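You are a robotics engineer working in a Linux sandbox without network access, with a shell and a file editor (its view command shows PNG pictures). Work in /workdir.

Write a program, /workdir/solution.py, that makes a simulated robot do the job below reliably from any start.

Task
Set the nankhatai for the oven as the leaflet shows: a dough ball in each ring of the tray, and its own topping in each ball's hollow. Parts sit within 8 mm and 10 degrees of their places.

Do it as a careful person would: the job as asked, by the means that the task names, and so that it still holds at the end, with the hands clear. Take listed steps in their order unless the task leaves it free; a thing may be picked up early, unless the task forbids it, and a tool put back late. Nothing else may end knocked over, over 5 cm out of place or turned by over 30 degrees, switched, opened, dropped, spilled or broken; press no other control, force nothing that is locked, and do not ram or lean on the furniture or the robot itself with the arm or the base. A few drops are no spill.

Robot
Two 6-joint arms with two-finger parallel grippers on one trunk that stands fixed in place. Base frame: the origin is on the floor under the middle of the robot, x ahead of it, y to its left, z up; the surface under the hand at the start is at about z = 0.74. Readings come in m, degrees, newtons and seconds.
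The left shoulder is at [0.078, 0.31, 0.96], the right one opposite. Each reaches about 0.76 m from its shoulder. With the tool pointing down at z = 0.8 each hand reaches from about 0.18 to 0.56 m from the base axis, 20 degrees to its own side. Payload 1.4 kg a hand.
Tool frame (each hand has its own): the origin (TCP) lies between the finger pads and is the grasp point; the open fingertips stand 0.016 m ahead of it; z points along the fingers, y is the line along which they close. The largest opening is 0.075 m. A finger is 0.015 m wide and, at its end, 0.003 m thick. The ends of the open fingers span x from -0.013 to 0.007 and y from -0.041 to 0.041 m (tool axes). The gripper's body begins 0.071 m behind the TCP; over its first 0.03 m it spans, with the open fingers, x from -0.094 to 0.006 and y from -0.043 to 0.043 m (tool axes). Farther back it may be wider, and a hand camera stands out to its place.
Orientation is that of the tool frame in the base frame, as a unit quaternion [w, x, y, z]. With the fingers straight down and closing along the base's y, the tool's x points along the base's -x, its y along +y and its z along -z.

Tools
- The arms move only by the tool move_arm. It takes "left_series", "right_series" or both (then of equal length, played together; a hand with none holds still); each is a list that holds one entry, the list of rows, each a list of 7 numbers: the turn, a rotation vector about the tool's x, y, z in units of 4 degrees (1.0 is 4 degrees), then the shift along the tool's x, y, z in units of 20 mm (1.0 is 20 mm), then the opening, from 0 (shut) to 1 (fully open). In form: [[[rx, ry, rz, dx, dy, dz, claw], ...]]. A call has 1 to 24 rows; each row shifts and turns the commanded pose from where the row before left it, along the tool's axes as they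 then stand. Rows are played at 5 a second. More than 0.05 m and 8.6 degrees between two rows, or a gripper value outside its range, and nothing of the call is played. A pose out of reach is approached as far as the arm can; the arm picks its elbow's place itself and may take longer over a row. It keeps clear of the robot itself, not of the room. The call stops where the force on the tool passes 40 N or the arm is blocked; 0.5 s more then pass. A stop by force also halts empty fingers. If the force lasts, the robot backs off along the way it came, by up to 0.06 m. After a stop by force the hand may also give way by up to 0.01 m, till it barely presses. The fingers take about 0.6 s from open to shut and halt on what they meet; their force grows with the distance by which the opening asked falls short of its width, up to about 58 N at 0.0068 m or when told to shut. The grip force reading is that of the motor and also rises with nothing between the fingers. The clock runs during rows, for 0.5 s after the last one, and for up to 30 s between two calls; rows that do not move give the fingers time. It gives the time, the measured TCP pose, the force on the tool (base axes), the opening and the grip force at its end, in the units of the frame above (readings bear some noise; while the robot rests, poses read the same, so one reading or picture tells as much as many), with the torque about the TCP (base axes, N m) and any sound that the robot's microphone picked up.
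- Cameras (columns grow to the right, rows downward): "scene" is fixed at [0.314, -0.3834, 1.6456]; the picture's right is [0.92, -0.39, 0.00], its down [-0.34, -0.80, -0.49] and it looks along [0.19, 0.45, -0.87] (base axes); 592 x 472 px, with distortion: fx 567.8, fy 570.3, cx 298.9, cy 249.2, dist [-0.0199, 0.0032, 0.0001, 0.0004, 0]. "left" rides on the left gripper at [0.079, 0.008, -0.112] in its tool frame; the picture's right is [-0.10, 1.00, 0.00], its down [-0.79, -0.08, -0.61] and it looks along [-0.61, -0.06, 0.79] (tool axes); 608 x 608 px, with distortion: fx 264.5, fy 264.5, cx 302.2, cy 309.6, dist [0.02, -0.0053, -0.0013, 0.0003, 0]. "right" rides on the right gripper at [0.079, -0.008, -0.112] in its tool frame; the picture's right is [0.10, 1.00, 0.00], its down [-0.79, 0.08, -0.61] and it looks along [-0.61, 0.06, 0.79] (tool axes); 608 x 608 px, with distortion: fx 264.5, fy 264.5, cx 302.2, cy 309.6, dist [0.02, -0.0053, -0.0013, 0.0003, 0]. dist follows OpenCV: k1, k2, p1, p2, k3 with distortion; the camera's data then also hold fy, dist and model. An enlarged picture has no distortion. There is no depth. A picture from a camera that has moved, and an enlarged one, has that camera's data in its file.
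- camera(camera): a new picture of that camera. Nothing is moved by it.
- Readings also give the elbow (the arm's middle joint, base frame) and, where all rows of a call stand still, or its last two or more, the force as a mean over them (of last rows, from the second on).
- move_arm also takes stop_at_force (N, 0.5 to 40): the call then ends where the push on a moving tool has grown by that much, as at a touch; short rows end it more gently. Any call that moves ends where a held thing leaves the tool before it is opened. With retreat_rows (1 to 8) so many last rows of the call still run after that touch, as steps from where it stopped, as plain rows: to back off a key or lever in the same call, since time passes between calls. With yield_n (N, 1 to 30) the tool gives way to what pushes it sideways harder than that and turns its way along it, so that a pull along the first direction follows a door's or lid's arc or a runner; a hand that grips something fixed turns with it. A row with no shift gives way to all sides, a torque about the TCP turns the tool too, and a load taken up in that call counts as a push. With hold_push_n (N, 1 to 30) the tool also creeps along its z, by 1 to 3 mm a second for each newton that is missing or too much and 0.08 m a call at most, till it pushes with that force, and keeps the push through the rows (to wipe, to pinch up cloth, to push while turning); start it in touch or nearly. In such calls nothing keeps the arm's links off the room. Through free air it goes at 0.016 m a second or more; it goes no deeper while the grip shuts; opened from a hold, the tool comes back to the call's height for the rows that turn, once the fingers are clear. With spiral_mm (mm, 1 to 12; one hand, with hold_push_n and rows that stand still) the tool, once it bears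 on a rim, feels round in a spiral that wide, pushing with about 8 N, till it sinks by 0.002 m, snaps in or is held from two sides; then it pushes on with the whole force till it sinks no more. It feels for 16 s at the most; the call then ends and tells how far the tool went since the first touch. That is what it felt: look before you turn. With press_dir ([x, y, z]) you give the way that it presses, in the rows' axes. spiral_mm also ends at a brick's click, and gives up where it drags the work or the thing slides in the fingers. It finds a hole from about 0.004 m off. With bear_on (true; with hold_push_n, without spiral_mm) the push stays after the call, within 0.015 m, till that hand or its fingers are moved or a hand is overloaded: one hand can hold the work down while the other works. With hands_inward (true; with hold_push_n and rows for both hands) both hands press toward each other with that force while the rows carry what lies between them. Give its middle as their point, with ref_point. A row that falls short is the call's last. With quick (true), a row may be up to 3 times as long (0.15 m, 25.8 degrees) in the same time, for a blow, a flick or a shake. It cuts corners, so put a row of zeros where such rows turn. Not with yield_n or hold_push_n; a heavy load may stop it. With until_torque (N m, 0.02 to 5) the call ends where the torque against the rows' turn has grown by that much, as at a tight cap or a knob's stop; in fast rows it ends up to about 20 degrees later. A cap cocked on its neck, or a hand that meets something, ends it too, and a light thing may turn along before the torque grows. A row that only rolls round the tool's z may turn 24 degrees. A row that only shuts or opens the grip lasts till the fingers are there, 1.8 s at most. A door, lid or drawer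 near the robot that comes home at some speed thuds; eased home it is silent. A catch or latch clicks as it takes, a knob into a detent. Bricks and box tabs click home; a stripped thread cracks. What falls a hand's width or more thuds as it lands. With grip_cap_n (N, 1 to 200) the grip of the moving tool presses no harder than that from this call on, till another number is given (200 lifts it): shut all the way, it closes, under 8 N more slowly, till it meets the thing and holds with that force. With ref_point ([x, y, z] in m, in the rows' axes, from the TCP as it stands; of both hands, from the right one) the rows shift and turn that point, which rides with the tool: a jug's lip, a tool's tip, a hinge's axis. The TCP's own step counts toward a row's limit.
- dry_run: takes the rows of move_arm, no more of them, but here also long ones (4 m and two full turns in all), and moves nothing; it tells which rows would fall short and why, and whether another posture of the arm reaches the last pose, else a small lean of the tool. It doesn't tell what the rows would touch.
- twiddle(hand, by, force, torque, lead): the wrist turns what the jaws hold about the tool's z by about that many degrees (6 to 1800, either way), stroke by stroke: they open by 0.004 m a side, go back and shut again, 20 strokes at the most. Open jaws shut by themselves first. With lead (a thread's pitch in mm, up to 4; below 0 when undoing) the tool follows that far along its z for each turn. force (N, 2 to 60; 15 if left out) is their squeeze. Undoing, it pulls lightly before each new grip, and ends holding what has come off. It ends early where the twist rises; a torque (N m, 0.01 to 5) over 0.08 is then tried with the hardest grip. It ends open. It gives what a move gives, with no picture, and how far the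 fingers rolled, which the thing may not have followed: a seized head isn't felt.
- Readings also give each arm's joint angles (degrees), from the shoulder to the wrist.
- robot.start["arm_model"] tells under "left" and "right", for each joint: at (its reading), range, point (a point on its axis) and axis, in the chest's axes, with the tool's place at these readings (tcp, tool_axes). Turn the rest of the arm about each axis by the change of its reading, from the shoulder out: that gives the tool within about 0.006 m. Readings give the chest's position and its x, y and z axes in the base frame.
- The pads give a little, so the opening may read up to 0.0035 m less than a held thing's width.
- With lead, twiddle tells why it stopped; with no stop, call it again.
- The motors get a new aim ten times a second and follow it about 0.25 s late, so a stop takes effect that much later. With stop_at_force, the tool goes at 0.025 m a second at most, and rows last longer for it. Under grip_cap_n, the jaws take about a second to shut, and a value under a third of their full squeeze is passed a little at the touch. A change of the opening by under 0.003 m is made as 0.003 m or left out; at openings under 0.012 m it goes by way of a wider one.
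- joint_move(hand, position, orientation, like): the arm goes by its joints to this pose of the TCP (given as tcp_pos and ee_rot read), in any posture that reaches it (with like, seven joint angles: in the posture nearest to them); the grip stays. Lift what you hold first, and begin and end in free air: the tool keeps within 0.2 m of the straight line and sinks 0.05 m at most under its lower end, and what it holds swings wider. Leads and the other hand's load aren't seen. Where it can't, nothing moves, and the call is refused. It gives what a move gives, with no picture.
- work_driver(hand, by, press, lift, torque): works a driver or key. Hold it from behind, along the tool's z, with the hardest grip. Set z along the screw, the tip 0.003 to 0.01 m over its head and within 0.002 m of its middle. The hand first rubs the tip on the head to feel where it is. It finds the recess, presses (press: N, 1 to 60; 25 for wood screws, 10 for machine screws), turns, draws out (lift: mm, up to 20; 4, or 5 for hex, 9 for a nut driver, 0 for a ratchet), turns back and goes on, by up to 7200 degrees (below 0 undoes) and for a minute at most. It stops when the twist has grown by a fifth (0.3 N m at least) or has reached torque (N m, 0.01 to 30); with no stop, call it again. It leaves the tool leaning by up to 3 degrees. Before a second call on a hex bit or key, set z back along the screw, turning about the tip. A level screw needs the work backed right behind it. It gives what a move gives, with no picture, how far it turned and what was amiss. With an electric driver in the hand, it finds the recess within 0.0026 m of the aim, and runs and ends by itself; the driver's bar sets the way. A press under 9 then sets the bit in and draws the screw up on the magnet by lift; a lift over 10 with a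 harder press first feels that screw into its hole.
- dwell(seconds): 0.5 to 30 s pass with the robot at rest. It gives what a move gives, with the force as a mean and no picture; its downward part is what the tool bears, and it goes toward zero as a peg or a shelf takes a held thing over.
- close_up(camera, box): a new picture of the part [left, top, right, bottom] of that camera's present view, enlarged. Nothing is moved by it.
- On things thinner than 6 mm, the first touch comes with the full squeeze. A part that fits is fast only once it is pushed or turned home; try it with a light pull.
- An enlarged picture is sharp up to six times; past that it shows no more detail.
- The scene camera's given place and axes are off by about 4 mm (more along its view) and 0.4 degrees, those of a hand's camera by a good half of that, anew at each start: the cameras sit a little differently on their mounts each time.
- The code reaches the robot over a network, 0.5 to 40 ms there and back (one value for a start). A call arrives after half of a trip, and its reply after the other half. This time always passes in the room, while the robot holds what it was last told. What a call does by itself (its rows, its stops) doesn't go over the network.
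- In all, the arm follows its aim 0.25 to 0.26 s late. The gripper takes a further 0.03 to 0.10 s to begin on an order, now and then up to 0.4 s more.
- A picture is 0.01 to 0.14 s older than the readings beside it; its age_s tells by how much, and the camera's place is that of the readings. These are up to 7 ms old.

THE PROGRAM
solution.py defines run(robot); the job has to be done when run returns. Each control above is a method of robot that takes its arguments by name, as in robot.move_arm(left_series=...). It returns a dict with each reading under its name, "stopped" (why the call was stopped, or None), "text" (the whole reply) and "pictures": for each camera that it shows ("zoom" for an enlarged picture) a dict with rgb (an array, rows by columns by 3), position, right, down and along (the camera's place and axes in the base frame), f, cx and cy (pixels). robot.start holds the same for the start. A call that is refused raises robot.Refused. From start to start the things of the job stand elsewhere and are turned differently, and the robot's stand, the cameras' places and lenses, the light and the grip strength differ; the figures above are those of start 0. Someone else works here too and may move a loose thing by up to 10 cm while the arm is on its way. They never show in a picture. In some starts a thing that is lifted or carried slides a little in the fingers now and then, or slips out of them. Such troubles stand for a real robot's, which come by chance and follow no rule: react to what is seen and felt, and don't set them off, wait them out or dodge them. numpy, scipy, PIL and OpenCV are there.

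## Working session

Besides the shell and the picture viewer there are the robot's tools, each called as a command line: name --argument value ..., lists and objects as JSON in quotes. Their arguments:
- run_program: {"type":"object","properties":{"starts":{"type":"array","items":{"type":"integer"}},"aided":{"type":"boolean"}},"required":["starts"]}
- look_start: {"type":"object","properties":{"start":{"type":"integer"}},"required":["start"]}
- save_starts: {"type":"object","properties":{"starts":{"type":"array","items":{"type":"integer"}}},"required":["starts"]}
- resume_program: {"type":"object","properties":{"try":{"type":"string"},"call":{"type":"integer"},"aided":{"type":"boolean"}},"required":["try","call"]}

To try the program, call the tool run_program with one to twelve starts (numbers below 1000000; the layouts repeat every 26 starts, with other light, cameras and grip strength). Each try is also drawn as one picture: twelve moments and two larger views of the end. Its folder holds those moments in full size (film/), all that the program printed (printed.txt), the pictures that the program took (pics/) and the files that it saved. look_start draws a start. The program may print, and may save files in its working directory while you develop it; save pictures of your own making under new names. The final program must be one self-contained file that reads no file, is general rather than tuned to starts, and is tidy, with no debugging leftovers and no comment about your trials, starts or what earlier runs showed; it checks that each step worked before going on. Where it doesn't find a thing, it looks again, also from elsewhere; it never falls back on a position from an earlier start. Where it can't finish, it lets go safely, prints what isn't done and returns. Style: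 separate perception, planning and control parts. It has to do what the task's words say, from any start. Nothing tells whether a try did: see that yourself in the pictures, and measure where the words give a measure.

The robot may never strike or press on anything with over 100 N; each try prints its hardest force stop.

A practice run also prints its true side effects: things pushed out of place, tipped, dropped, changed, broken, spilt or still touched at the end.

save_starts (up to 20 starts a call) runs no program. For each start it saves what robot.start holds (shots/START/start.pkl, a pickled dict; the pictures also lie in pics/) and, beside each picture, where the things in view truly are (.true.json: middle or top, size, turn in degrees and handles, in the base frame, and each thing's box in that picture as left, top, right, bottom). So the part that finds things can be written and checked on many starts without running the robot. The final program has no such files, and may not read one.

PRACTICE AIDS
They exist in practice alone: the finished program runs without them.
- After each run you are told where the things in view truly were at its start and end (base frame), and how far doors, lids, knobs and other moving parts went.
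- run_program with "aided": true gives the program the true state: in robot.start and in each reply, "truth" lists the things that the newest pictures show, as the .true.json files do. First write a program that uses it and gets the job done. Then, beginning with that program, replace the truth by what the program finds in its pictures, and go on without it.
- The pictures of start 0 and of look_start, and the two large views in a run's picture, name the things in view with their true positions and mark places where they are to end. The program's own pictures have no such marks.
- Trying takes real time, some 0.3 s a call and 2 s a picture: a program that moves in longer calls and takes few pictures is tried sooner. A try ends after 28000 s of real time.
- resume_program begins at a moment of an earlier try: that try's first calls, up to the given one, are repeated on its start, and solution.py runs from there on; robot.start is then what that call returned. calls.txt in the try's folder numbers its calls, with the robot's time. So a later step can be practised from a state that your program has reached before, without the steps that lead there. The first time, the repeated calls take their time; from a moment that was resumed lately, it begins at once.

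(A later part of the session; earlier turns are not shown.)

```bash
cd /workdir && cat src/g_control.py src/h_job.py
```

```text
# ======================================================================================
# Control
# ======================================================================================

ROW_TURN, ROW_SHIFT, MOST_ROWS = 4 * DEG, 20 * MM, 24
JOINT_FRICTION = DEG * np.array([0.2, 0.7, 0.35, 0.25, 0.28, 0.22])     # by how much a sliding joint trails its aim
LAST_STRETCH = DEG * np.array([0, 1.5, -1.6, 0.95, 0, 0])       # a short way down on which no lifting joint sticks
GRIP_FORCE = 4.0        # well under what dents the dough


class Blocked(Exception):
    """The robot stopped a move."""


class Arm:
    """Moves one arm so that its fingers really get where they are sent, and works its camera."""

    def __init__(self, robot, side):
        self.robot, self.side = robot, side
        self.model = ArmModel(side)
        self.play = np.zeros(6)             # which side of its gear play each joint lies on
        self.way = np.zeros(6)              # which way each joint was last driven
        self.droop = np.zeros(6)            # reading less aim, apart from friction
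        self.claw = 1.0
        self.load = NO_LOAD
        self.cast = None
        self.joints = None
        self._lens = Picture(robot.start["pictures"][side])
        self._read(robot.start)
        self.aim = self.joints

    @property
    def pose(self):
        return self.model.tool_pose(self.joints, self.play)

    @property
    def camera_pose(self):
        return self.model.camera_pose(self.joints, self.play)

    def picture(self):
        return Picture(self.robot.camera(camera=self.side)["pictures"][self.side], self.camera_pose, self.cast)

    def view(self):
        return TableView(self.picture(), self.model.mount, self.opening, self.load)

    def close_up(self, centre, radius):
        """An enlarged picture of a ball-shaped part of the room, as far as that is in view."""
        self._lens.pose = self.camera_pose
        pixels = self._lens.project(centre + radius * np.vstack([np.eye(3), -np.eye(3)]))
        middle, size = self._lens.project(centre), self._lens.rgb.shape[0]
        half = np.clip(abs(pixels - middle).max(), size / 12, size / 2)
        middle = np.clip(middle, half, size - half)
        box = [int(edge) for edge in np.r_[middle - half, middle + half]]
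        return Picture(self.robot.close_up(camera=self.side, box=box)["pictures"]["zoom"], self.camera_pose, self.cast)

    def set_opening(self, opening):
        """Opens the fingers so far; 0 shuts them gently on what lies between them."""
        self.claw = float(np.clip(opening / OPEN, 0, 1))
        for _ in range(4):
            before = self.opening
            self._send([self.aim] * 2, grip_cap_n=GRIP_FORCE)
            if abs(self.opening - opening) < MM or abs(self.opening - before) < 0.3 * MM:
                break

    def travel(self, goal, terrain, opening=None):
        """Goes to a pose over everything on the table, and changes the opening on the way."""
        points = hand_points(self.opening, self.load)
        if opening is not None:
            self.claw = float(min(opening / OPEN, 1))
            points = np.vstack([points, finger_points(opening)])
        self._follow(plan_travel(self.model, self.pose, goal, terrain, points))

    def rise(self, terrain):
        """Goes straight up until the hand is free to travel."""
        goal = hover_over(self.pose, terrain, hand_points(self.opening, self.load))
        self._follow(plan_glide(self.model, self.pose, goal, self.play), still=0)

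    def settle(self, goal, sideways, above, below):
        """Brings the fingertips down to a pose, again and again until they are within slowly widening bounds."""
        target = apply(goal, FINGERTIP)
        for slack in np.linspace(1, 2, 8):
            joints = self.model.joints_for(goal, self.play)
            if abs(joints[0] - self.joints[0]) < 0.3 * DEG:     # the wrist makes small steps sideways better
                joints[0] = self.joints[0]
            tips = apply(self.model.tool_pose(joints + 1e-4 * np.eye(6) * [0, 1, 1, 1, 1, 0], self.play), FINGERTIP)
            slopes = (tips - tips[0]).T / 1e-4
            steer = np.linalg.pinv(slopes, 0.01)
            joints = joints + steer @ (target - tips[0])
            stretch = LAST_STRETCH - steer @ (slopes @ LAST_STRETCH + 6 * MM * UP)
            path = plan_glide(self.model, self.pose, self.model.tool_pose(joints - stretch, self.play), self.play)
            self._follow([*path[:-1], joints - stretch, joints - stretch, joints - stretch / 2, joints])
            miss = (apply(self.pose, FINGERTIP) - target) / slack
            if length(miss[:2]) < sideways and -below < miss[2] < above:
                return True
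        return False

    def _follow(self, path, still=2):
        """Drives the joint readings along a path, aiming ahead of each by its friction."""
        before, aim, aims = self.joints, self.aim, []
        driven = np.zeros(6, bool)
        for joints in path:
            moving = abs(joints - before) > 0.06 * DEG
            self.way = np.where(moving, np.sign(joints - before), self.way)
            aim = np.where(moving, joints - self.droop + JOINT_FRICTION * self.way, aim)
            before, driven = np.where(moving, joints, before), driven | moving
            aims.append(aim)
        self._send(aims + [aim] * still)
        self.droop = self.droop + (0.35 if still else 0) * driven * (self.joints - before)

    def _send(self, aims, **options):
        """Plays the rows that take the robot's commanded pose through the poses of these joint aims."""
        rows, pose = [], self.model.forward(self.aim)
        for goal in self.model.forward(np.array(aims)):
            extent = difference(pose, goal)
            parts = int(max(length(extent[:3]) / 0.045, length(extent[3:]) / (8 * DEG))) + 1
            for _ in range(parts):
                shift, twist = (extent / parts).reshape(2, 3) @ pose[:3, :3]
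                rows.append([*map(float, twist / ROW_TURN), *map(float, shift / ROW_SHIFT), self.claw])
                pose = nudged(pose, extent / parts)
        for first in range(0, len(rows), MOST_ROWS):
            reply = self.robot.move_arm(**{self.side + "_series": [rows[first:first + MOST_ROWS]]}, **options)
            self._read(reply)
            if reply["stopped"]:
                self.aim = self.joints - self.droop + JOINT_FRICTION * self.way
                raise Blocked(reply["stopped"])
        self.aim = aims[-1]

    def _read(self, reply):
        """Takes in a reply; the tool's pose refines the coarsely rounded joint angles."""
        joints = DEG * np.array(reply[self.side + "_joint angles"], float)[[0, 1, 3, 4, 5, 6]]
        w, *xyz = reply[self.side + "_ee_rot"]
        read = frame(Rotation.from_quat([*xyz, w]).as_matrix(), reply[self.side + "_tcp_pos"])
        pose, weights = self.model.forward(joints), np.array([5, 5, 5, 0.8, 0.8, 0.8])
        slopes = (difference(pose, self.model.forward(joints + 1e-4 * np.eye(6))) * weights).T / 1e-4
        joints = joints + np.linalg.solve(slopes.T @ slopes + np.eye(6), slopes.T @ (difference(pose, read) * weights))
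        if self.joints is not None:
            self.play = np.clip(self.play + (joints - self.joints) / GEAR_PLAY, -1, 1)
        self.joints, self.opening = joints, reply[self.side + "_grip_width"]


# ======================================================================================
# The job
# ======================================================================================

RESTS = {"left": frame(hand_rotation(35 * DEG, 0), [0.25, 0.45, 0.88]),
         "right": frame(hand_rotation(-5 * DEG, 0), [0.28, -0.32, 0.88])}
CALIBRATION_VIEWS = 10
CLEAR_LEAD = 10         # of a fit that leaves no doubt about how a part lies


class Unfinished(Exception):
    """The job cannot go on."""


class TrayMoved(Exception):
    """The tray is no longer where it was measured."""


class Scout:
    """Moves the cameras about to find out where things are. One arm is out at a time; the other rests."""

    def __init__(self, robot):
        self.robot = robot
        self.rng = np.random.default_rng(0)
        self.arms = {side: Arm(robot, side) for side in RESTS}
        self.out = set(RESTS)
        self.unknown_terrain = Terrain(CLUTTER_Z + 5 * MM)
        self.world = None

    def terrain(self):
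        return self.world.terrain() if self.world else self.unknown_terrain

    def park(self, keep=None):
        for side in sorted(self.out - {keep}):
            self.arms[side].travel(RESTS[side], self.terrain(), OPEN)
            self.out.discard(side)

    def arm(self, side):
        self.park(keep=side)
        self.out.add(side)
        return self.arms[side]

    def arm_near(self, point):
        return self.arm(min(self.arms, key=lambda side: length(point - self.arms[side].model.foot) - 0.08 * (side in self.out)))

    def look_over(self, arm, centre, radius, terrain):
        """Takes the camera to where it looks down on a patch of the table, if there is such a place."""
        loaded = len(arm.load) > 0
        pose = plan_overview(arm.model, arm.joints, centre, radius, terrain, self.rng, arm.opening if loaded else OPEN, arm.load)
        if pose is not None:
            arm.travel(pose, terrain, None if loaded else OPEN)

    def locate_tray(self):
        """The tray's pose, from the scene camera if that sees it, else from a hand."""
        self.park()
        for side in (None, None, "left", "right"):
            if side:
                self.look_over(self.arm(side), np.array([0.52, 0.13, LINER_Z]), 0.22, self.unknown_terrain)
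            picture = self.arms[side].picture() if side else Picture(self.robot.camera(camera="scene")["pictures"]["scene"])
            tray = find_tray(picture)
            if tray is not None:
                return tray
        raise Unfinished("the tray was not found")

    def calibrate(self, arm, tray):
        """Measures the errors of an arm's readings, and its camera's colour cast, on the rings of the tray."""
        model, tints = arm.model, []
        for _ in range(2 * CALIBRATION_VIEWS):
            pose = plan_calibration_view(model, arm.joints, tray, self.unknown_terrain, self.rng)
            if pose is None:
                continue
            arm.travel(pose, self.unknown_terrain, OPEN)
            picture = arm.picture()
            sighting = sight_camera(picture, tray)
            if sighting:
                model.learn(arm.joints, arm.play, *sighting)
                picture.pose, centres = sighting[0], apply(tray, RINGS)
                seen = in_sight(model.mount, apply(inverse(arm.pose), centres))
                tints += list(tint(picture.sample(centres[None])[0, seen]))
            if len(model.sightings) == CALIBRATION_VIEWS:
                arm.cast = np.median(tints, 0)
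                return
        raise Unfinished(f"the {arm.side} camera did not see the tray's rings")

    def prepare(self):
        """Calibrates both arms on a tray that stays where it is meanwhile, and surveys the table."""
        tray = self.locate_tray()
        for _ in range(3):
            for side in self.arms:
                self.arms[side].model = ArmModel(side)
                self.calibrate(self.arm(side), tray)
            before, tray = tray, self.locate_tray()
            if is_same_tray(tray, before):
                return self.survey(before)
        raise Unfinished("the tray does not stay in its place")

    def survey(self, tray, wide=False):
        """Looks over the tray and the boards beside it, or over all the table in reach, and maps what is there."""
        across = np.arange(0.66, -0.45, -0.13) if wide else tray[1, 3] + np.array([0.37, 0.21, 0.0, -0.2, -0.34])
        ahead = np.array([0.3, 0.45, 0.6]) + self.rng.uniform(-0.03, 0.03) if wide else np.array([0.4, 0.61])
        views = []
        for number, y in enumerate(across):
            for x in ahead[::(-1) ** number]:
                centre = np.array([x, y, BOARD_Z])
                arm = self.arm_near(centre)
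                self.look_over(arm, centre, 0.12, self.unknown_terrain)
                views.append(arm.view())
        world = self.world or World()
        world.arrange(tray, *map_table(views, tray))
        world.mirages.clear()
        world.observe(*views)
        self.world = world

    def inspect(self, part):
        """Measures a part from close by and from several sides. One that is not there is forgotten."""
        arm, outlines, ways, fit = self.arm_near(part.centre), [], [], None
        part.exact = False
        for look in range(5):
            pose = plan_close_look(arm.model, arm.joints, part, ways, self.world, self.rng)
            if pose is None:
                continue
            arm.travel(pose, self.terrain(), OPEN)
            ways.append(unit(arm.camera_pose[:3, 3] - part.centre))
            outline = self.outline(arm, part.kind, part.centre)
            if look == 0 or outline is None:
                self.world.observe(arm.view())
                if part not in self.world.parts:
                    return
            if outline is None:
                continue
            outlines.append(outline)
            if len(outlines) > 1:
                trial = fit_part(part.shape, outlines[-3:], part.pose)
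                if trial.matches:
                    fit, eye = trial, outline.eye
                    if fit.lead > CLEAR_LEAD:
                        break
        if fit:
            self.world.record(part, fit.pose, eye)
        else:
            self.world.parts.remove(part)
            self.world.mirages.append(part)

    @staticmethod
    def outline(arm, kind, centre):
        return trace_outline(arm.close_up(centre, SHAPES[kind].radius + 10 * MM), kind, centre)

    def remeasure(self, arm, part):
        """Where a measured part shows from the camera's present place; None if it is not as it was."""
        outline = self.outline(arm, part.kind, part.centre)
        fit = outline and fit_part(part.shape, [outline], part.pose, np.r_[[1.5 * MM] * 3, [1.5 * DEG] * 3])
        if fit and fit.matches and length(fit.pose[:3, 3] - part.centre) < 3.5 * MM:
            return frame(part.pose[:3, :3], fit.pose[:3, 3])
        return None

    def review(self):
        """Looks once more at every part on the tray, and measures anew whatever has changed."""
        for ring in range(len(RINGS)):
            centre = apply(self.world.tray, RINGS[ring])
            parts = [part for part in self.world.parts if length((part.centre - centre)[:2]) < RING_RADIUS]
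            if parts:
                arm = self.arm_near(centre)
                pose = plan_close_look(arm.model, arm.joints, parts[-1], [], self.world, self.rng)
                if pose is not None:
                    arm.travel(pose, self.terrain(), OPEN)
                for part in [part for part in parts if not part.exact or self.remeasure(arm, part) is None]:
                    if part in self.world.parts:
                        self.inspect(part)


class Transfer:
    """Carries out one move of a part, and checks each stage of it."""

    def __init__(self, scout, part, move):
        self.scout, self.world, self.part, self.move = scout, scout.world, part, move
        self.arm = scout.arm(move.side)
        self.source = None      # the tool's pose at which the part was taken

    def run(self):
        """Whether the part was taken and set down. In any case the hand ends empty and clear of the table."""
        try:
            if self.take() and self.bring():
                self.set_down()
                return True
        except Blocked as stop:
            print(f"the {self.arm.side} arm was stopped while moving a piece of {self.part.kind}: {stop}")
        finally:
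            self.back_out()
        return False

    def take(self):
        arm, part, grasp, terrain = self.arm, self.part, self.move.grasp, self.world.terrain()
        arm.travel(hover_over(part.pose @ grasp.holds, terrain, hand_points(grasp.openings)), terrain, grasp.openings)
        seen = self.scout.remeasure(arm, part)
        part.exact = False
        if seen is None:
            return False
        bound = (1.5 if part.shape is BALL else 0.8) * MM
        if not arm.settle(seen @ grasp.holds, max(bound, MM), bound, 1.2 * MM):
            return False
        arm.set_opening(0.0)
        if abs(arm.opening - grasp.widths) > 3.5 * MM:
            return False
        self.source = arm.pose
        self.world.parts.remove(part)
        line = self.source[:3, 1]
        self.hold(shifted(seen, line * (line @ (self.source[:3, 3] - seen[:3, 3]))))
        self.measure_hold(np.r_[[1.5 * MM] * 2, 0.5 * MM, [1.5 * DEG] * 2, 6 * DEG])
        arm.rise(self.world.terrain())
        return self.is_held()

    def hold(self, pose):
        self.move = replace(self.move, grasp=replace(self.move.grasp, holds=inverse(pose) @ self.arm.pose))
        self.arm.load = apply(inverse(self.move.grasp.holds), self.part.shape.dots)

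    def held_pose(self):
        return self.arm.pose @ inverse(self.move.grasp.holds)

    def is_held(self):
        return self.source is not None and self.arm.opening > 5 * MM

    def measure_hold(self, spread):
        """Measures how the part sits in the fingers: nearly as expected, or else slid."""
        expected = self.held_pose()
        outline = self.scout.outline(self.arm, self.part.kind, expected[:3, 3])
        for trial in (spread, np.r_[[4 * MM] * 3, [20 * DEG] * 3]) if outline else ():
            fit = fit_part(self.part.shape, [outline], expected, trial)
            if fit.matches:
                return self.hold(fit.pose)

    def bring(self):
        """Carries the part to just over where it is to be let go, and sees that this place is as expected."""
        arm, world = self.arm, self.world
        for _ in range(4):
            self.scout.look_over(arm, self.move.setting[:3, 3], 0.06, world.terrain())
            view = arm.view()
            self.check_tray(view.picture)
            world.observe(view)
            if not self.adapt():
                return False
            aim, terrain = self.move.setting[:3, 3], world.terrain()
            arm.travel(hover_over(self.move.release, terrain, hand_points(arm.opening, arm.load)), terrain)
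            self.measure_hold(np.r_[[0.7 * MM] * 3, [1 * DEG] * 3])
            if not self.adapt():
                return False
            if length(self.move.release[:3, 3] - arm.pose[:3, 3] + 0.02 * UP) < 0.03:
                return True
        return False

    def check_tray(self, picture):
        if self.move.ring is not None and self.part.shape is BALL:
            tray = find_tray(picture, self.world.tray, 2.5)
            if tray is not None and not is_same_tray(tray, self.world.tray):
                raise TrayMoved

    def adapt(self):
        move = self.is_held() and adapt_move(self.arm.model, self.world, self.part, self.move, self.scout.rng)
        self.move = move or self.move
        return bool(move)

    def set_down(self):
        sideways = 4 * MM if self.move.ring is None else 1.5 * MM if self.part.shape is BALL else MM
        self.arm.settle(self.move.release, sideways, 1.2 * MM, DROP)
        self.part.placings += self.move.ring is not None
        self.let_go()

    def let_go(self):
        if self.is_held():
            self.part.pose = self.held_pose()
            self.world.parts.append(self.part)
        self.source, self.arm.load = None, NO_LOAD
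        self.arm.set_opening(max(self.arm.opening, self.move.grasp.widths) + 2 * RELEASE_GAP)

    def back_out(self):
        """Puts a part that is still held back where it was, and lifts the open hand."""
        arm, terrain = self.arm, self.world.terrain()
        if self.is_held():
            arm.travel(hover_over(self.source, terrain, hand_points(arm.opening, arm.load)), terrain)
            arm.settle(shifted(self.source, DROP * UP), 1.5 * MM, 1.2 * MM, DROP)
        if arm.claw == 0:
            self.let_go()
        arm.rise(self.world.terrain())


class Job:
    def __init__(self, robot):
        self.scout = Scout(robot)

    @property
    def world(self):
        return self.scout.world

    def run(self):
        self.scout.prepare()
        for _ in range(4):
            try:
                for kind in ROWS:
                    self.fill_row(kind)
                self.scout.review()
            except TrayMoved:
                self.scout.survey(self.scout.locate_tray())
                self.scout.review()
            if not self.missing():
                return

    def missing(self):
        """How many parts of each kind are not in their places."""
        counts = {kind: 3 - len(self.world.places(kind)) + len(self.world.open_places(kind)) if self.world else 3 for kind in ROWS}
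        return {kind: count for kind, count in counts.items() if count}

    def fill_row(self, kind):
        """Does one step of the leaflet."""
        world, searches = self.world, 0
        for _ in range(70):
            places = world.open_places(kind)
            if not places:
                return
            loose = [part for part in world.parts if part.kind == kind and part.failures < 6 and world.ring_of(part) is None]
            if not loose:
                if searches == 2:
                    return
                self.scout.survey(world.tray, wide=searches > 0)
                searches += 1
                continue
            part = min(loose, key=lambda part: (part.score < 0.8, part.failures // 2, not part.exact, part.centre[0]))
            if part.exact:
                self.advance(part, places)
            else:
                self.scout.inspect(part)

    def advance(self, part, places):
        """Takes a part one move nearer to one of these places, or clears the way for that."""
        world, models = self.world, [arm.model for arm in self.scout.arms.values()]
        move = plan_move(models, world, part, places, self.scout.rng)
        if move is None or not Transfer(self.scout, part, move).run():
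            part.failures += 1
        if move and part in world.parts:
            self.scout.inspect(part)


def run(robot):
    job = Job(robot)
    try:
        job.run()
    except (Unfinished, Blocked, robot.Refused) as reason:
        print(f"stopped early: {reason}")
    job.scout.park()
    missing = job.missing()
    print("not in place: " + ", ".join(f"{count} {kind}" for kind, count in missing.items()) if missing else "all parts are in place")
```

```bash
cd /workdir && cat src/d_percept.py src/d_percept2.py src/d_percept3.py
```

```text
# ======================================================================================
# Perception
# ======================================================================================

class Picture:
    """A picture together with its camera's pose."""

    def __init__(self, data, pose=None, cast=None):
        self.rgb = np.asarray(data["rgb"], np.float32)
        self.cast = cast        # the liner's tint as this camera sees it
        self.focal = np.array([data["f"], data.get("fy", data["f"])])
        self.centre = np.array([data["cx"], data["cy"]])
        self.distortion = np.array(data.get("dist", np.zeros(5)), float)
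        if pose is None:
            axes = np.array([data["right"], data["down"], data["along"]], float).T
            pose = frame(Rotation.from_matrix(axes).as_matrix(), data["position"])
        self.pose = pose

    def project(self, points):
        """Pixels (column, row) of points."""
        local = apply(inverse(self.pose), points)
        x, y = np.moveaxis(local[..., :2] / np.maximum(local[..., 2:], 1e-3), -1, 0)
        k1, k2, p1, p2, k3 = self.distortion
        r2 = np.minimum(x * x + y * y, 4)
        gain = 1 + r2 * (k1 + r2 * (k2 + r2 * k3))
        return self.centre + self.focal * np.stack([x * gain + 2 * p1 * x * y + p2 * (r2 + 2 * x * x),
                                                    y * gain + 2 * p2 * x * y + p1 * (r2 + 2 * y * y)], -1)

    def sample(self, points):
        """Colours at a two-dimensional array of points; black outside the picture."""
        return cv2.remap(self.rgb, self.project(points).astype(np.float32), None, cv2.INTER_LINEAR)

    @property
    def eye(self):
        return self.pose[:3, 3]


class Grid:
    """Square cells over a part of the table; rows run along x and columns along y."""

    def __init__(self, low, high, cell=MM):
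        self.low, self.cell = np.array(low, float), cell
        self.shape = tuple(np.ceil((np.array(high) - self.low) / cell).astype(int))

    def points(self, z):
        cells = np.stack(np.indices(self.shape), -1)
        return np.dstack([self.place(cells), np.full(self.shape, z)])

    def place(self, cells):
        return self.low + self.cell * np.asarray(cells)

    def cells(self, points):
        cells = np.rint((points[..., :2] - self.low) / self.cell).astype(int)
        return np.clip(cells[..., 0], 0, self.shape[0] - 1), np.clip(cells[..., 1], 0, self.shape[1] - 1)


def disc(radius):
    """A round kernel; the radius is in pixels."""
    steps = np.arange(-int(radius), int(radius) + 1)
    return (np.hypot(steps[:, None], steps) <= radius + 0.01).astype(np.uint8)


def band_mean(image, inner, outer):
    """The mean of an image over the ring between two radii (pixels) round every pixel."""
    steps = np.arange(-int(outer), int(outer) + 1)
    radius = np.hypot(steps[:, None], steps)
    kernel = ((radius >= inner) & (radius <= outer)).astype(np.float32)
    return cv2.filter2D(image.astype(np.float32), -1, kernel / kernel.sum(), borderType=cv2.BORDER_CONSTANT)


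def tray_pose(x, y, yaw):
    """The tray's frame on the liner. It looks alike after a half turn: its x is taken to the right."""
    return frame(turn(2, wrap(yaw + 100 * DEG, np.pi) - 100 * DEG), [x, y, LINER_Z])


def search_tray(picture, expected=None):
    """The rough pose of the tray by its printed rings, and how many of them show."""
    grid = Grid((0.28, -0.3), (0.76, 0.58))
    view = picture.sample(grid.points(LINER_Z))
    paper = cv2.morphologyEx(view, cv2.MORPH_CLOSE, disc(4))
    ink = np.clip(5 * (1 - view[..., 0] / (paper[..., 0] + 1)) - 0.5, 0, 1) * (paper[..., 0] > 1.15 * paper[..., 2])
    radius = RING_RADIUS / grid.cell
    rings = 3 * band_mean(ink, radius - 3, radius + 3) - 3 * band_mean(ink, radius + 5, radius + 10)
    rings = np.clip(cv2.GaussianBlur(cv2.dilate(rings, disc(5)), (0, 0), 3), 0, 0.6)[::2, ::2] / 0.6
    padded = np.pad(rings, 60)
    places = grid.points(LINER_Z)[::2, ::2]
    doubt = 0 if expected is None else (length(places - expected[:3, 3]) / 0.06) ** 2
    best = (-np.inf, 0, None)
    for yaw in DEG * np.arange(-180, 0, 2):
        steps = 60 + np.rint(RINGS @ turn(2, yaw).T / (2 * grid.cell)).astype(int)
        count = sum(padded[i:i + rings.shape[0], j:j + rings.shape[1]] for i, j, _ in steps)
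        score = count - doubt
        if expected is not None:
            score = score - (wrap(yaw - bearing(expected[:3, 0]), np.pi) / (15 * DEG)) ** 2
        cell = np.unravel_index(score.argmax(), score.shape)
        if score[cell] > best[0]:
            best = (score[cell], count[cell], tray_pose(*places[cell][:2], yaw))
    return best[2], best[1]


def trace_rings(picture, tray, reach):
    """Points on the printed rings, searched for within `reach` of where the tray's pose puts them.

    Gives their rays in the camera's frame, their rings' numbers and the pixels to a metre there.
    """
    offsets = np.linspace(-reach, reach, 41)
    spokes = heading(np.linspace(0, 2 * np.pi, 48, endpoint=False))
    lines = RINGS[:, None, None] + spokes[None, :, None] * (RING_RADIUS + offsets)[:, None]
    lines = apply(tray, lines.reshape(-1, len(offsets), 3))
    colours = picture.sample(lines)
    light = colours[..., 0] + colours[..., 1]
    inside, outside, darkest = light[:, :4].mean(1), light[:, -4:].mean(1), light.min(1)
    paper = np.minimum(inside, outside)
    ink = np.maximum((0.75 * paper + 0.25 * darkest)[:, None] - light, 0) + 1e-9
    middle = ink @ offsets / ink.sum(1)
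    spread = np.sqrt((ink * (offsets - middle[:, None]) ** 2).sum(1) / ink.sum(1))
    scale = length(picture.project(lines[:, -1]) - picture.project(lines[:, 0])) / (2 * reach)
    good = ((darkest < 0.8 * paper) & (abs(inside - outside) < 0.15 * paper) & (paper > 100)
            & (spread < np.hypot(0.9 * MM, 0.6 / np.maximum(scale, 1))) & (scale > 300)
            & (colours[:, 0, 0] > 1.15 * colours[:, 0, 2]))
    points = lines[:, 0] + (lines[:, -1] - lines[:, 0]) * ((middle + reach) / (2 * reach))[:, None]
    return apply(inverse(picture.pose), points[good]), np.nonzero(good)[0] // len(spokes), scale[good]


def fit_rings(picture, tray, camera_doubt, reaches=(8 * MM, 8 * MM, 4 * MM, 3 * MM)):
    """The camera's pose that makes the picture show the rings on `tray`, with its covariance, or None.

    `camera_doubt` gives six spreads by which the picture's own pose may be off.
    """
    given, change = picture.pose, np.zeros(6)
    centres = apply(tray, RINGS)
    for reach in reaches:
        picture.pose = nudged(given, change * camera_doubt)
        rays, numbers, scale = trace_rings(picture, tray, reach)
        picture.pose = given
        if len(rays) < 50:
            return None

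        def misfit(trial):
            camera = nudged(given, trial * camera_doubt)
            way = rays @ camera[:3, :3].T
            points = camera[:3, 3] + way * ((LINER_Z - camera[2, 3]) / way[:, 2:])
            return np.r_[(length(points - centres[numbers]) - RING_RADIUS) * scale / 0.4, trial]

        fit = least_squares(misfit, change, loss="soft_l1")
        change = fit.x
    if np.median(abs(fit.fun)) > 0.8 or (np.bincount(numbers) >= 8).sum() < 3:
        return None
    return nudged(given, change * camera_doubt), np.linalg.inv(fit.jac.T @ fit.jac) * np.outer(camera_doubt, camera_doubt)


def sight_camera(picture, tray):
    """The pose of a camera that may be some degrees off, measured on the rings of the tray."""
    seen, count = search_tray(picture, tray)
    if count < 2.5:
        return None
    if seen[:3, 0] @ tray[:3, 0] < 0:
        seen = seen @ frame(turn(2, np.pi))
    picture.pose = tray @ inverse(seen) @ picture.pose
    return fit_rings(picture, tray, np.r_[[40 * MM] * 3, [8 * DEG] * 3])


def measure_tray(picture, guess):
    """The tray's pose as a well-placed camera sees it near a guess, or None."""
    fit = fit_rings(picture, guess, np.r_[[10 * MM] * 2, 3 * MM, [0.3 * DEG] * 2, 3 * DEG])
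    if fit is None:
        return None
    seen = picture.pose @ inverse(fit[0]) @ guess
    return frame(turn(2, bearing(seen[:3, 0])), at_height(picture.eye, seen[:3, 3], LINER_Z))


def find_tray(picture, expected=None, rings=5.0):
    """The tray's pose if at least so many of its rings show in the picture of a well-placed camera, or None."""
    guess, count = search_tray(picture, expected)
    return measure_tray(picture, guess) if count >= rings else None


def is_same_tray(tray, other):
    return (length(tray[:3, 3] - other[:3, 3]) < 4 * MM
            and abs(wrap(bearing(tray[:3, 0]) - bearing(other[:3, 0]), np.pi)) < 2 * DEG)


# ---- Colours ------------------------------------------------------------------------

def tint(colours):
    return -np.diff(np.log(colours + 4), axis=-1)


def tint_distances(colours, cast):
    """How far colours are from each material's."""
    u, v = np.moveaxis(tint(colours) - cast.astype(np.float32), -1, 0)
    distances = {}
    for name, ((u0, v0), (u1, v1)) in TINTS.items():
        du, dv = u1 - u0, v1 - v0
        share = np.clip(((u - u0) * du + (v - v0) * dv) / (du * du + dv * dv), 0, 1)
        distances[name] = np.hypot(u - u0 - share * du, v - v0 - share * dv)
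    return distances


def likeness(distances, name):
    """From 0 to 1: over a half where a colour is nearer to this material's than to any other."""
    alike = BROWNS if name in BROWNS else {name}
    own, rival = distances[name], np.min([distances[other] for other in TINTS if other not in alike], 0)
    return np.clip(0.5 + (rival - own) / (rival + own + 0.02), 0, 1)


# ---- The exact pose of a part -------------------------------------------------------

SPOKES = heading(np.linspace(0, 2 * np.pi, 90, endpoint=False))[:, :2]
FINE_SPOKES = heading(np.linspace(0, 2 * np.pi, 240, endpoint=False))[:, :2]
PATCH_CELL = 0.1 * MM


@dataclass
class Outline:
    """A part's outline in a plane through it that faces the camera."""

    plane: np.ndarray
    distance: float
    points: np.ndarray
    normals: np.ndarray
    patch: np.ndarray       # the picture in that plane

    @property
    def eye(self):
        return apply(self.plane, [0, 0, -self.distance])


def facing(eye, point):
    along = unit(point - eye)
    right = unit(np.cross(along, [0.001, 0, 1]))
    return frame(np.column_stack([right, np.cross(along, right), along]), point)


def best_loop(score, stiffness):
    """The smooth closed path with the best sum over an array of spokes by radii."""
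    radii = np.arange(score.shape[1])
    cost = stiffness * (radii[:, None] - radii) ** 2
    total, sources = np.zeros(len(radii)), []
    for spoke in range(-15, len(score) + 15):
        options = total[:, None] - cost
        sources.append(options.argmax(0))
        total = options[sources[-1], radii] + score[spoke % len(score)]
    path = [total.argmax()]
    for source in sources[:0:-1]:
        path.append(source[path[-1]])
    return np.array(path[::-1][15:-15])


def trace_outline(picture, kind, guess):
    """The outline of a part of this kind that shows near a guessed place, or None."""
    size = SHAPES[kind].radius
    cells = int((size + 5 * MM) / PATCH_CELL)
    square = PATCH_CELL * np.dstack([*np.meshgrid(*2 * [np.arange(-cells, cells + 1)]), np.zeros(2 * [2 * cells + 1])])
    plane, coarse = facing(picture.eye, guess), 1.3 * square[::5, ::5]
    colours = cv2.blur(picture.sample(apply(plane, coarse)), (2, 2))
    alike, middle = coarse[likeness(tint_distances(colours, picture.cast), kind) > 0.5], np.zeros(3)
    for _ in range(8):
        near = alike[length(alike - middle) < size + MM]
        if len(near) < 60:
            return None
        middle = near.mean(0)
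    plane = facing(picture.eye, apply(plane, middle))
    patch = picture.sample(apply(plane, square))

    radii = np.arange(0.2 * size, size + 4 * MM, 0.08 * MM)
    polar = (SPOKES[:, None] * radii[:, None] / PATCH_CELL + cells).astype(np.float32)
    colours = cv2.remap(cv2.GaussianBlur(patch, (0, 0), 1.2), polar, None, cv2.INTER_LINEAR)
    alike = np.cumsum(np.pad(likeness(tint_distances(colours, picture.cast), kind), ((0, 0), (15, 15)), "edge"), 1)
    ending = (2 * alike[:, 15:-15] - alike[:, :-30] - alike[:, 30:]) / 15
    colours = cv2.GaussianBlur(np.sqrt(cv2.remap(patch, polar, None, cv2.INTER_LINEAR) + 4), (0, 1), 1.2)
    edge = length(np.gradient(colours, axis=1))
    path = best_loop(ending + 0.8 * edge / (edge + 0.1), 0.12 * (0.08 * MM / (radii * 2 * np.pi / len(SPOKES))) ** 2)
    points = SPOKES * radii[path][:, None]
    normals = unit(np.roll(points, -3, 0) - np.roll(points, 3, 0))[:, ::-1] * [1, -1]
    clear = ending[np.arange(len(path)), path] > 0.3
    if clear.mean() < 0.45:
        return None
    return Outline(plane, length(plane[:3, 3] - picture.eye), points[clear], normals[clear], patch)


def trial_rotations(shape):
    """Rotations spread over all the ways in which a part can lie."""
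    if not shape.is_round:
        yaw, pitch, roll = combinations(*(DEG * np.arange(*steps) for steps in ((0, 360, 15), (-60, 61, 20), (0, 360, 30))))
        return turn(2, yaw) @ turn(1, pitch) @ turn(0, roll)
    count = 1700 if shape is CHERRY else 200
    return turn(2, 2.39996 * np.arange(count)) @ turn(1, np.arccos(np.linspace(1, -1, count)))


def match_roughly(shape, outline, rotations):
    """How badly the part's outline matches under each rotation, and where its middle then shows."""
    points, normals = outline.points[::3], outline.normals[::3]
    reach = ((normals @ outline.plane[:3, :2].T @ rotations).astype(np.float32) @ shape.corners.T.astype(np.float32))
    gaps = (points * normals).sum(1) - reach.max(-1)
    middles = gaps @ np.linalg.pinv(normals).T
    return np.log1p(((gaps - middles @ normals.T) / (0.4 * MM)) ** 2).mean(1), middles


def match_cherry(outline, rotations):
    """How well a cherry's rim and sharp edges show under each rotation, and where its middle then shows.

    Reflections hide its colour near the rim, so the traced outline only tells where to search.
    """
    middles = match_roughly(CHERRY, outline, rotations)[1]
    down, right = np.gradient(cv2.GaussianBlur(np.sqrt(outline.patch + 4), (0, 0), 1.3), axis=(0, 1))
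    edges = np.array([length(np.cos(angle) * right + np.sin(angle) * down) for angle in np.arange(8) * np.pi / 8])
    grain, side = np.median(edges), len(down)
    edges = np.array([cv2.dilate(np.maximum(edge - cv2.GaussianBlur(edge, (0, 0), 3), 0), disc(1)) for edge in edges])
    edges = (edges / (edges + 1.5 * grain + 0.005)).ravel()
    shifts = np.column_stack(combinations(*2 * [np.arange(-8, 9, 2)]))

    def strength(points, normals, weights):
        flat = (points[..., :2] + middles[:, None]) * outline.distance / (outline.distance + points[..., 2:])
        column, row = np.moveaxis(np.clip(np.rint(flat / PATCH_CELL).astype(int) + side // 2, 8, side - 9), -1, 0)
        cells = (np.rint(bearing(normals) * 8 / np.pi).astype(int) % 8 * side + row) * side + column
        return np.einsum("rp,rps->rs", weights, edges[cells[..., None] + shifts @ [1, side]] - 0.27) / len(spokes)

    spokes = heading(np.linspace(0, 2 * np.pi, 24, endpoint=False))
    local = frame(outline.plane[:3, :3].T @ rotations)
    corners = apply(local, CHERRY.corners)
    rim = np.take_along_axis(corners, (corners @ spokes.T).argmax(1)[..., None], 1)
    score = strength(rim, spokes, np.ones(rim.shape[:2])) - 0.001 * (shifts ** 2).sum(1)
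    for radius, height, *slopes in CHERRY_CREASES:
        away = np.max([apply(local, np.cos(slope) * spokes + np.sin(slope) * UP)[..., 2] for slope in slopes], 0)
        normals = np.cross(apply(local, np.cross(UP, spokes)), UP)
        score += 1.5 * strength(apply(local, radius * spokes + height * UP), normals, np.clip(-4 * away - 0.3, 0, 1))
    return score.max(1), middles + PATCH_CELL * shifts[score.argmax(1)]


def refine_pose(shape, outlines, pose, prior, spread, steps):
    """Fits a pose to outlines; all but the last may be shifted a little. Gives it, its cost and its misfit.

    The pose is held to `prior` with these six spreads.
    """
    count, noise = len(outlines), 0.12 * MM
    stiffness = np.r_[spread, [0.7 * MM] * (2 * count - 2), [0.03 * MM] * 2, [0.06 * MM] * count] ** -2
    slack = np.zeros(3 * count)     # each outline's shift, then each one's swelling
    for _ in range(steps):
        slopes, gaps = [], []
        for number, outline in enumerate(outlines):
            shift = slice(2 * number, 2 * number + 2)
            local = apply(inverse(outline.plane) @ pose, shape.corners)
            flat = local[:, :2] * outline.distance / (outline.distance + local[:, 2:]) + slack[shift]
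            reach = FINE_SPOKES @ flat.T
            beyond = outline.points @ FINE_SPOKES.T - reach.max(1)
            side = beyond.argmax(1)
            normals = FINE_SPOKES[side]
            points = apply(outline.plane, np.column_stack([outline.points, local[reach.argmax(1)[side], 2]]))
            pushes = np.column_stack([normals, -(normals * outline.points).sum(1) / outline.distance]) @ outline.plane[:3, :3].T
            own = np.zeros((len(side), 3 * count))
            own[:, shift], own[:, 2 * count + number] = normals, 1
            slopes.append(np.hstack([pushes, np.cross(points - pose[:3, 3], pushes), own]))
            gaps.append(beyond.max(1) - slack[2 * count + number])
        slopes, gaps = np.vstack(slopes), np.concatenate(gaps)
        weights, state = 0.5 / (noise ** 2 + gaps ** 2), np.r_[difference(prior, pose), slack]
        change = np.linalg.solve((slopes.T * weights) @ slopes + np.diag(stiffness + np.r_[[0] * 3, [20] * 3, 0 * slack]),
                                 slopes.T @ (weights * gaps) - stiffness * state)
        pose, slack = nudged(pose, change[:6]), slack + change[6:]
    return pose, 0.5 * np.log1p((gaps / noise) ** 2).sum() + stiffness @ state ** 2, np.percentile(abs(gaps), 60) / noise


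def lies_differently(shape, poses, pose):
    """The angle by which poses of a part are turned from one pose; a round part's own turn does not count."""
    if shape.is_round:
        return np.arccos(np.clip(poses[..., :3, 2] @ pose[:3, 2], -1, 1))
    return length(rotation_between(pose, poses))


@dataclass
class Fit:
    pose: np.ndarray
    matches: bool       # the outlines are those of such a part
    lead: float         # by how much it beats the best fit that lies another way


def fit_cherry(outlines, rotations, costs, guess, spread):
    scores, middles = map(np.array, zip(*(match_cherry(outline, rotations) for outline in outlines)))
    costs = costs - 2 * scores.sum(0)
    best = costs.argmin()
    stiffness, pull = np.diag(spread[:3] ** -2), guess[:3, 3] * spread[:3] ** -2
    for outline, middle in zip(outlines, middles[:, best]):
        point = apply(outline.plane, np.r_[middle, 0])
        along = unit(point - outline.eye)
        across = (np.eye(3) - np.outer(along, along)) / (0.1 * MM if outline is outlines[-1] else 0.7 * MM) ** 2
        stiffness, pull = stiffness + across, pull + across @ point
    pose = frame(rotations[best], np.linalg.solve(stiffness, pull))
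    others = costs[lies_differently(CHERRY, rotations, pose) > 25 * DEG]
    return Fit(pose, scores[:, best].mean() > 0.15, 30 * (others.min() - costs[best]))


def fit_part(shape, outlines, guess, spread=None):
    """The pose that explains a part's outlines best. Without six spreads round the guess, it may lie any way."""
    free = spread is None
    spread = np.r_[[8 * MM] * 3, [10.0] * 3] if free else spread
    rotations = np.concatenate([trial_rotations(shape), guess[None, :3, :3]])
    costs = 0.05 * (lies_differently(shape, rotations, guess) / spread[3]) ** 2
    if shape is CHERRY:
        return fit_cherry(outlines, rotations, costs, guess, spread)
    costs = costs + sum(match_roughly(shape, outline, rotations)[0] for outline in outlines)
    starts = []
    for start in frame(rotations[np.argsort(costs)[:200]], guess[:3, 3]):
        if len(starts) < 4 and (not starts or lies_differently(shape, np.array(starts), start).min() > 35 * DEG):
            starts.append(start)
    if free and not shape.is_round:
        starts += list(starts[0] @ frame(turn(0, DEG * np.arange(0, 360, 30)) @ turn(2, [[0], [np.pi]])).reshape(-1, 4, 4))
    fits = [refine_pose(shape, outlines, start, start if free else guess, spread, 12) for start in starts + [guess]]
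    pose, cost, misfit = min(fits, key=lambda fit: fit[1])
    others = [fit[1] for fit in fits if lies_differently(shape, fit[0], pose) > 25 * DEG]
    return Fit(pose, misfit < 1.5, min(others, default=np.inf) - cost)


# ---- What lies where on the table ---------------------------------------------------

TABLE = Grid((0.1, -0.55), (0.8, 0.85))
MATERIALS = list(TINTS)


def in_sight(mount, points, opening=OPEN, load=NO_LOAD):
    """Whether the hand's camera sees these points of the tool's frame, past the gripper and its load."""
    local = apply(inverse(mount), points)
    inside = (abs(local[..., :2]) < 1.08 * local[..., 2:]).all(-1)
    way = points - mount[:3, 3]
    for x, end in ((0.009, 0.02), (-0.005, 0.02), (-0.02, 0.008), (-0.038, -0.02), (-0.055, -0.05)):
        share = (x - mount[0, 3]) / np.minimum(way[..., 0], -1e-6)
        y, z = abs(mount[1, 3] + share * way[..., 1]), mount[2, 3] + share * way[..., 2]
        finger = (z < end) & (y > opening / 2 - 3 * MM) & (y < opening / 2 + 14 * MM)
        inside &= ~((share < 1) & (finger | ((z < -0.062) & (y < 0.065))))
    if len(load):
        middle = load.mean(0)
        inside &= length(np.cross(unit(way), middle - mount[:3, 3])) > length(load - middle).max() + 6 * MM
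    return inside


class TableView:
    """What material a hand's camera sees at the places of the table that it sees well."""

    def __init__(self, picture, mount, opening, load=NO_LOAD):
        self.picture, self.eye = picture, picture.eye
        colours = cv2.GaussianBlur(picture.rgb, (0, 0), 0.7)
        self.labels = np.argmin(list(tint_distances(colours, picture.cast).values()), 0).astype(np.uint8)
        self.light = colours.sum(-1)
        self._tool, self._hand = picture.pose @ inverse(mount), (mount, opening, load)
        reach = min(1.45 * (self.eye[2] - TABLE_Z), 0.36)
        (top, bottom), (left, right) = TABLE.cells(self.eye + reach * np.array([[-1], [1]]))
        self.window = np.s_[top:bottom, left:right]
        self.grid = Grid(TABLE.place((top, left)), TABLE.place((bottom - 0.5, right - 0.5)))

    def shows(self, points):
        way, (mount, opening, load) = self.eye - points, self._hand
        return (in_sight(mount, apply(inverse(self._tool), points), opening, load)
                & (unit(way)[..., 2] > 0.57) & (length(way) < 0.45))

    def level(self, z):
        """The materials (-1 where none is seen) and the brightness of the window's cells at one height."""
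        points = self.grid.points(z)
        pixels = self.picture.project(points).astype(np.float32)
        labels, light = (cv2.remap(image, pixels, None, cv2.INTER_NEAREST) for image in (self.labels, self.light))
        return np.where(self.shows(points) & (light > 0), labels.astype(int), -1), light

    def lacks(self, kind, pose):
        """Whether the place of a part is in plain view and does not have its colour."""
        points = apply(pose, SHAPES[kind].dots * 0.8)
        pixels = self.picture.project(points)[None].astype(np.float32)
        labels = cv2.remap(self.labels, pixels, None, cv2.INTER_NEAREST)
        return self.shows(points).all() and is_material(labels, kind).mean() < 0.15


def is_material(labels, *names):
    names = set(names) | (BROWNS if BROWNS & set(names) else set())
    return np.isin(labels, [MATERIALS.index(name) for name in names])


def morph(mask, operation, radius):
    """Opens, closes, widens or narrows a mask of the table's cells by a radius."""
    def widen(cells):
        return cv2.distanceTransform((~cells).astype(np.uint8), cv2.DIST_L2, 5) <= radius / TABLE.cell

    def narrow(cells):
        return ~widen(~cells)

    for step in {"widen": [widen], "narrow": [narrow], "open": [narrow, widen], "close": [widen, narrow]}[operation]:
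        mask = step(mask)
    return mask


def inside_plate(pose, size, points):
    """How far points lie inside the outline of a level plate with rounded corners."""
    local = abs(apply(inverse(pose), points)[..., :2]) - np.asarray(size) / 2 + 10 * MM
    return 10 * MM - length(np.maximum(local, 0)) - np.minimum(local.max(-1), 0)


def spot_parts(view, tray):
    """Candidates for parts in one view, as (score, kind, a point on the ray to it)."""
    labels, _ = view.level(RIM_Z)
    points, seen = view.grid.points(RIM_Z), labels >= 0
    on_liner = view.eye + (points - view.eye) * (LINER_Z - view.eye[2]) / (RIM_Z - view.eye[2])
    border = abs(inside_plate(tray, LINER_SIZE, on_liner) - 3 * MM) < 7 * MM
    found = []
    for kind, shape in SHAPES.items():
        alike = is_material(labels, kind)
        if kind == "cherry":    # glare on its flat side looks pink
            alike |= is_material(labels, "rose") & morph(morph(alike, "open", MM), "close", 8 * MM)
        if kind == "almond":    # the liner's border has its colour
            alike &= ~border | morph(alike, "open", 5 * MM)
        hole, inner, outer = (10, 17, 28) if shape is BALL else (0, 6.5, 15) if shape is CHERRY else (0, 4.5, 17)
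        score = band_mean(alike, hole, inner) - 1.5 * band_mean(alike, outer, outer + 5)
        score = cv2.GaussianBlur(score, (0, 0), min(inner / 2, 4))
        peaks = (score > 0.5) & (score == cv2.dilate(score, np.ones(2 * [int(2 * inner) + 9], np.uint8)))
        for cell in np.argwhere(peaks & morph(seen, "narrow", shape.radius)):
            near = alike & (length(points - points[tuple(cell)]) < shape.radius + 3 * MM)
            if near.any():
                found.append((float(score[tuple(cell)]), kind, points[near].mean(0)))
    return found


def map_table(views, tray):
    """The boards, as (pose, size), and a mask of the cells that something else stands on."""
    votes = {name: np.zeros(TABLE.shape, np.float32) for name in ("seen", "white", "blue", "pale", "red")}
    for view in views:
        (low, low_light), (high, high_light) = view.level(TABLE_Z), view.level(BOARD_Z)
        bright = np.minimum(2 * low_light, high_light) > 0.75 * np.median(low_light[is_material(low, "wood", "liner")])
        weight = ((low >= 0) & (high >= 0)) / length(view.grid.points(TABLE_Z) - view.eye) ** 4
        for name, mask in (("seen", True), ("white", is_material(low, "grey") & is_material(high, "grey") & bright),
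                           ("blue", is_material(low, "blue") & is_material(high, "blue")),
                           ("pale", is_material(low, "grey")), ("red", is_material(low, "rose", "cherry", "cocoa"))):
            votes[name][view.window] += weight * mask
    points = TABLE.points(TABLE_Z)
    free = inside_plate(tray, TRAY_SIZE, points) < -2 * MM
    boards = []
    for colour in ("white", "blue"):
        mask = morph((votes[colour] > 0.5 * votes["seen"]) & free, "open", 2 * MM)
        solid = np.zeros(TABLE.shape, np.uint8)
        cv2.drawContours(solid, cv2.findContours(mask.astype(np.uint8), cv2.RETR_EXTERNAL, cv2.CHAIN_APPROX_NONE)[0], -1, 1, -1)
        count, labels, stats, _ = cv2.connectedComponentsWithStats(morph(solid > 0, "open", 25 * MM).astype(np.uint8))
        near = [n for n in range(1, count) if points[labels == n][:, 0].mean() < tray[0, 3] + 0.1]
        if near:
            cells = np.argwhere(labels == max(near, key=lambda n: stats[n, cv2.CC_STAT_AREA]))
            centre, size, angle = cv2.minAreaRect(cells.astype(np.float32))
            boards.append((frame(turn(2, angle * DEG), [*TABLE.place(centre), BOARD_Z]), TABLE.cell * np.array(size) + MM))
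            free &= inside_plate(*boards[-1], points) < -3 * MM
    other = morph((votes["pale"] + votes["red"] > 0.6 * votes["seen"]) & free, "close", 2 * MM)
    heaps, clutter = morph(other, "open", 8 * MM), morph(other, "open", 26 * MM)
    for _ in range(6):
        clutter = morph(clutter, "widen", 5 * MM) & heaps
    return boards, morph(clutter, "widen", 4 * MM) & free
```

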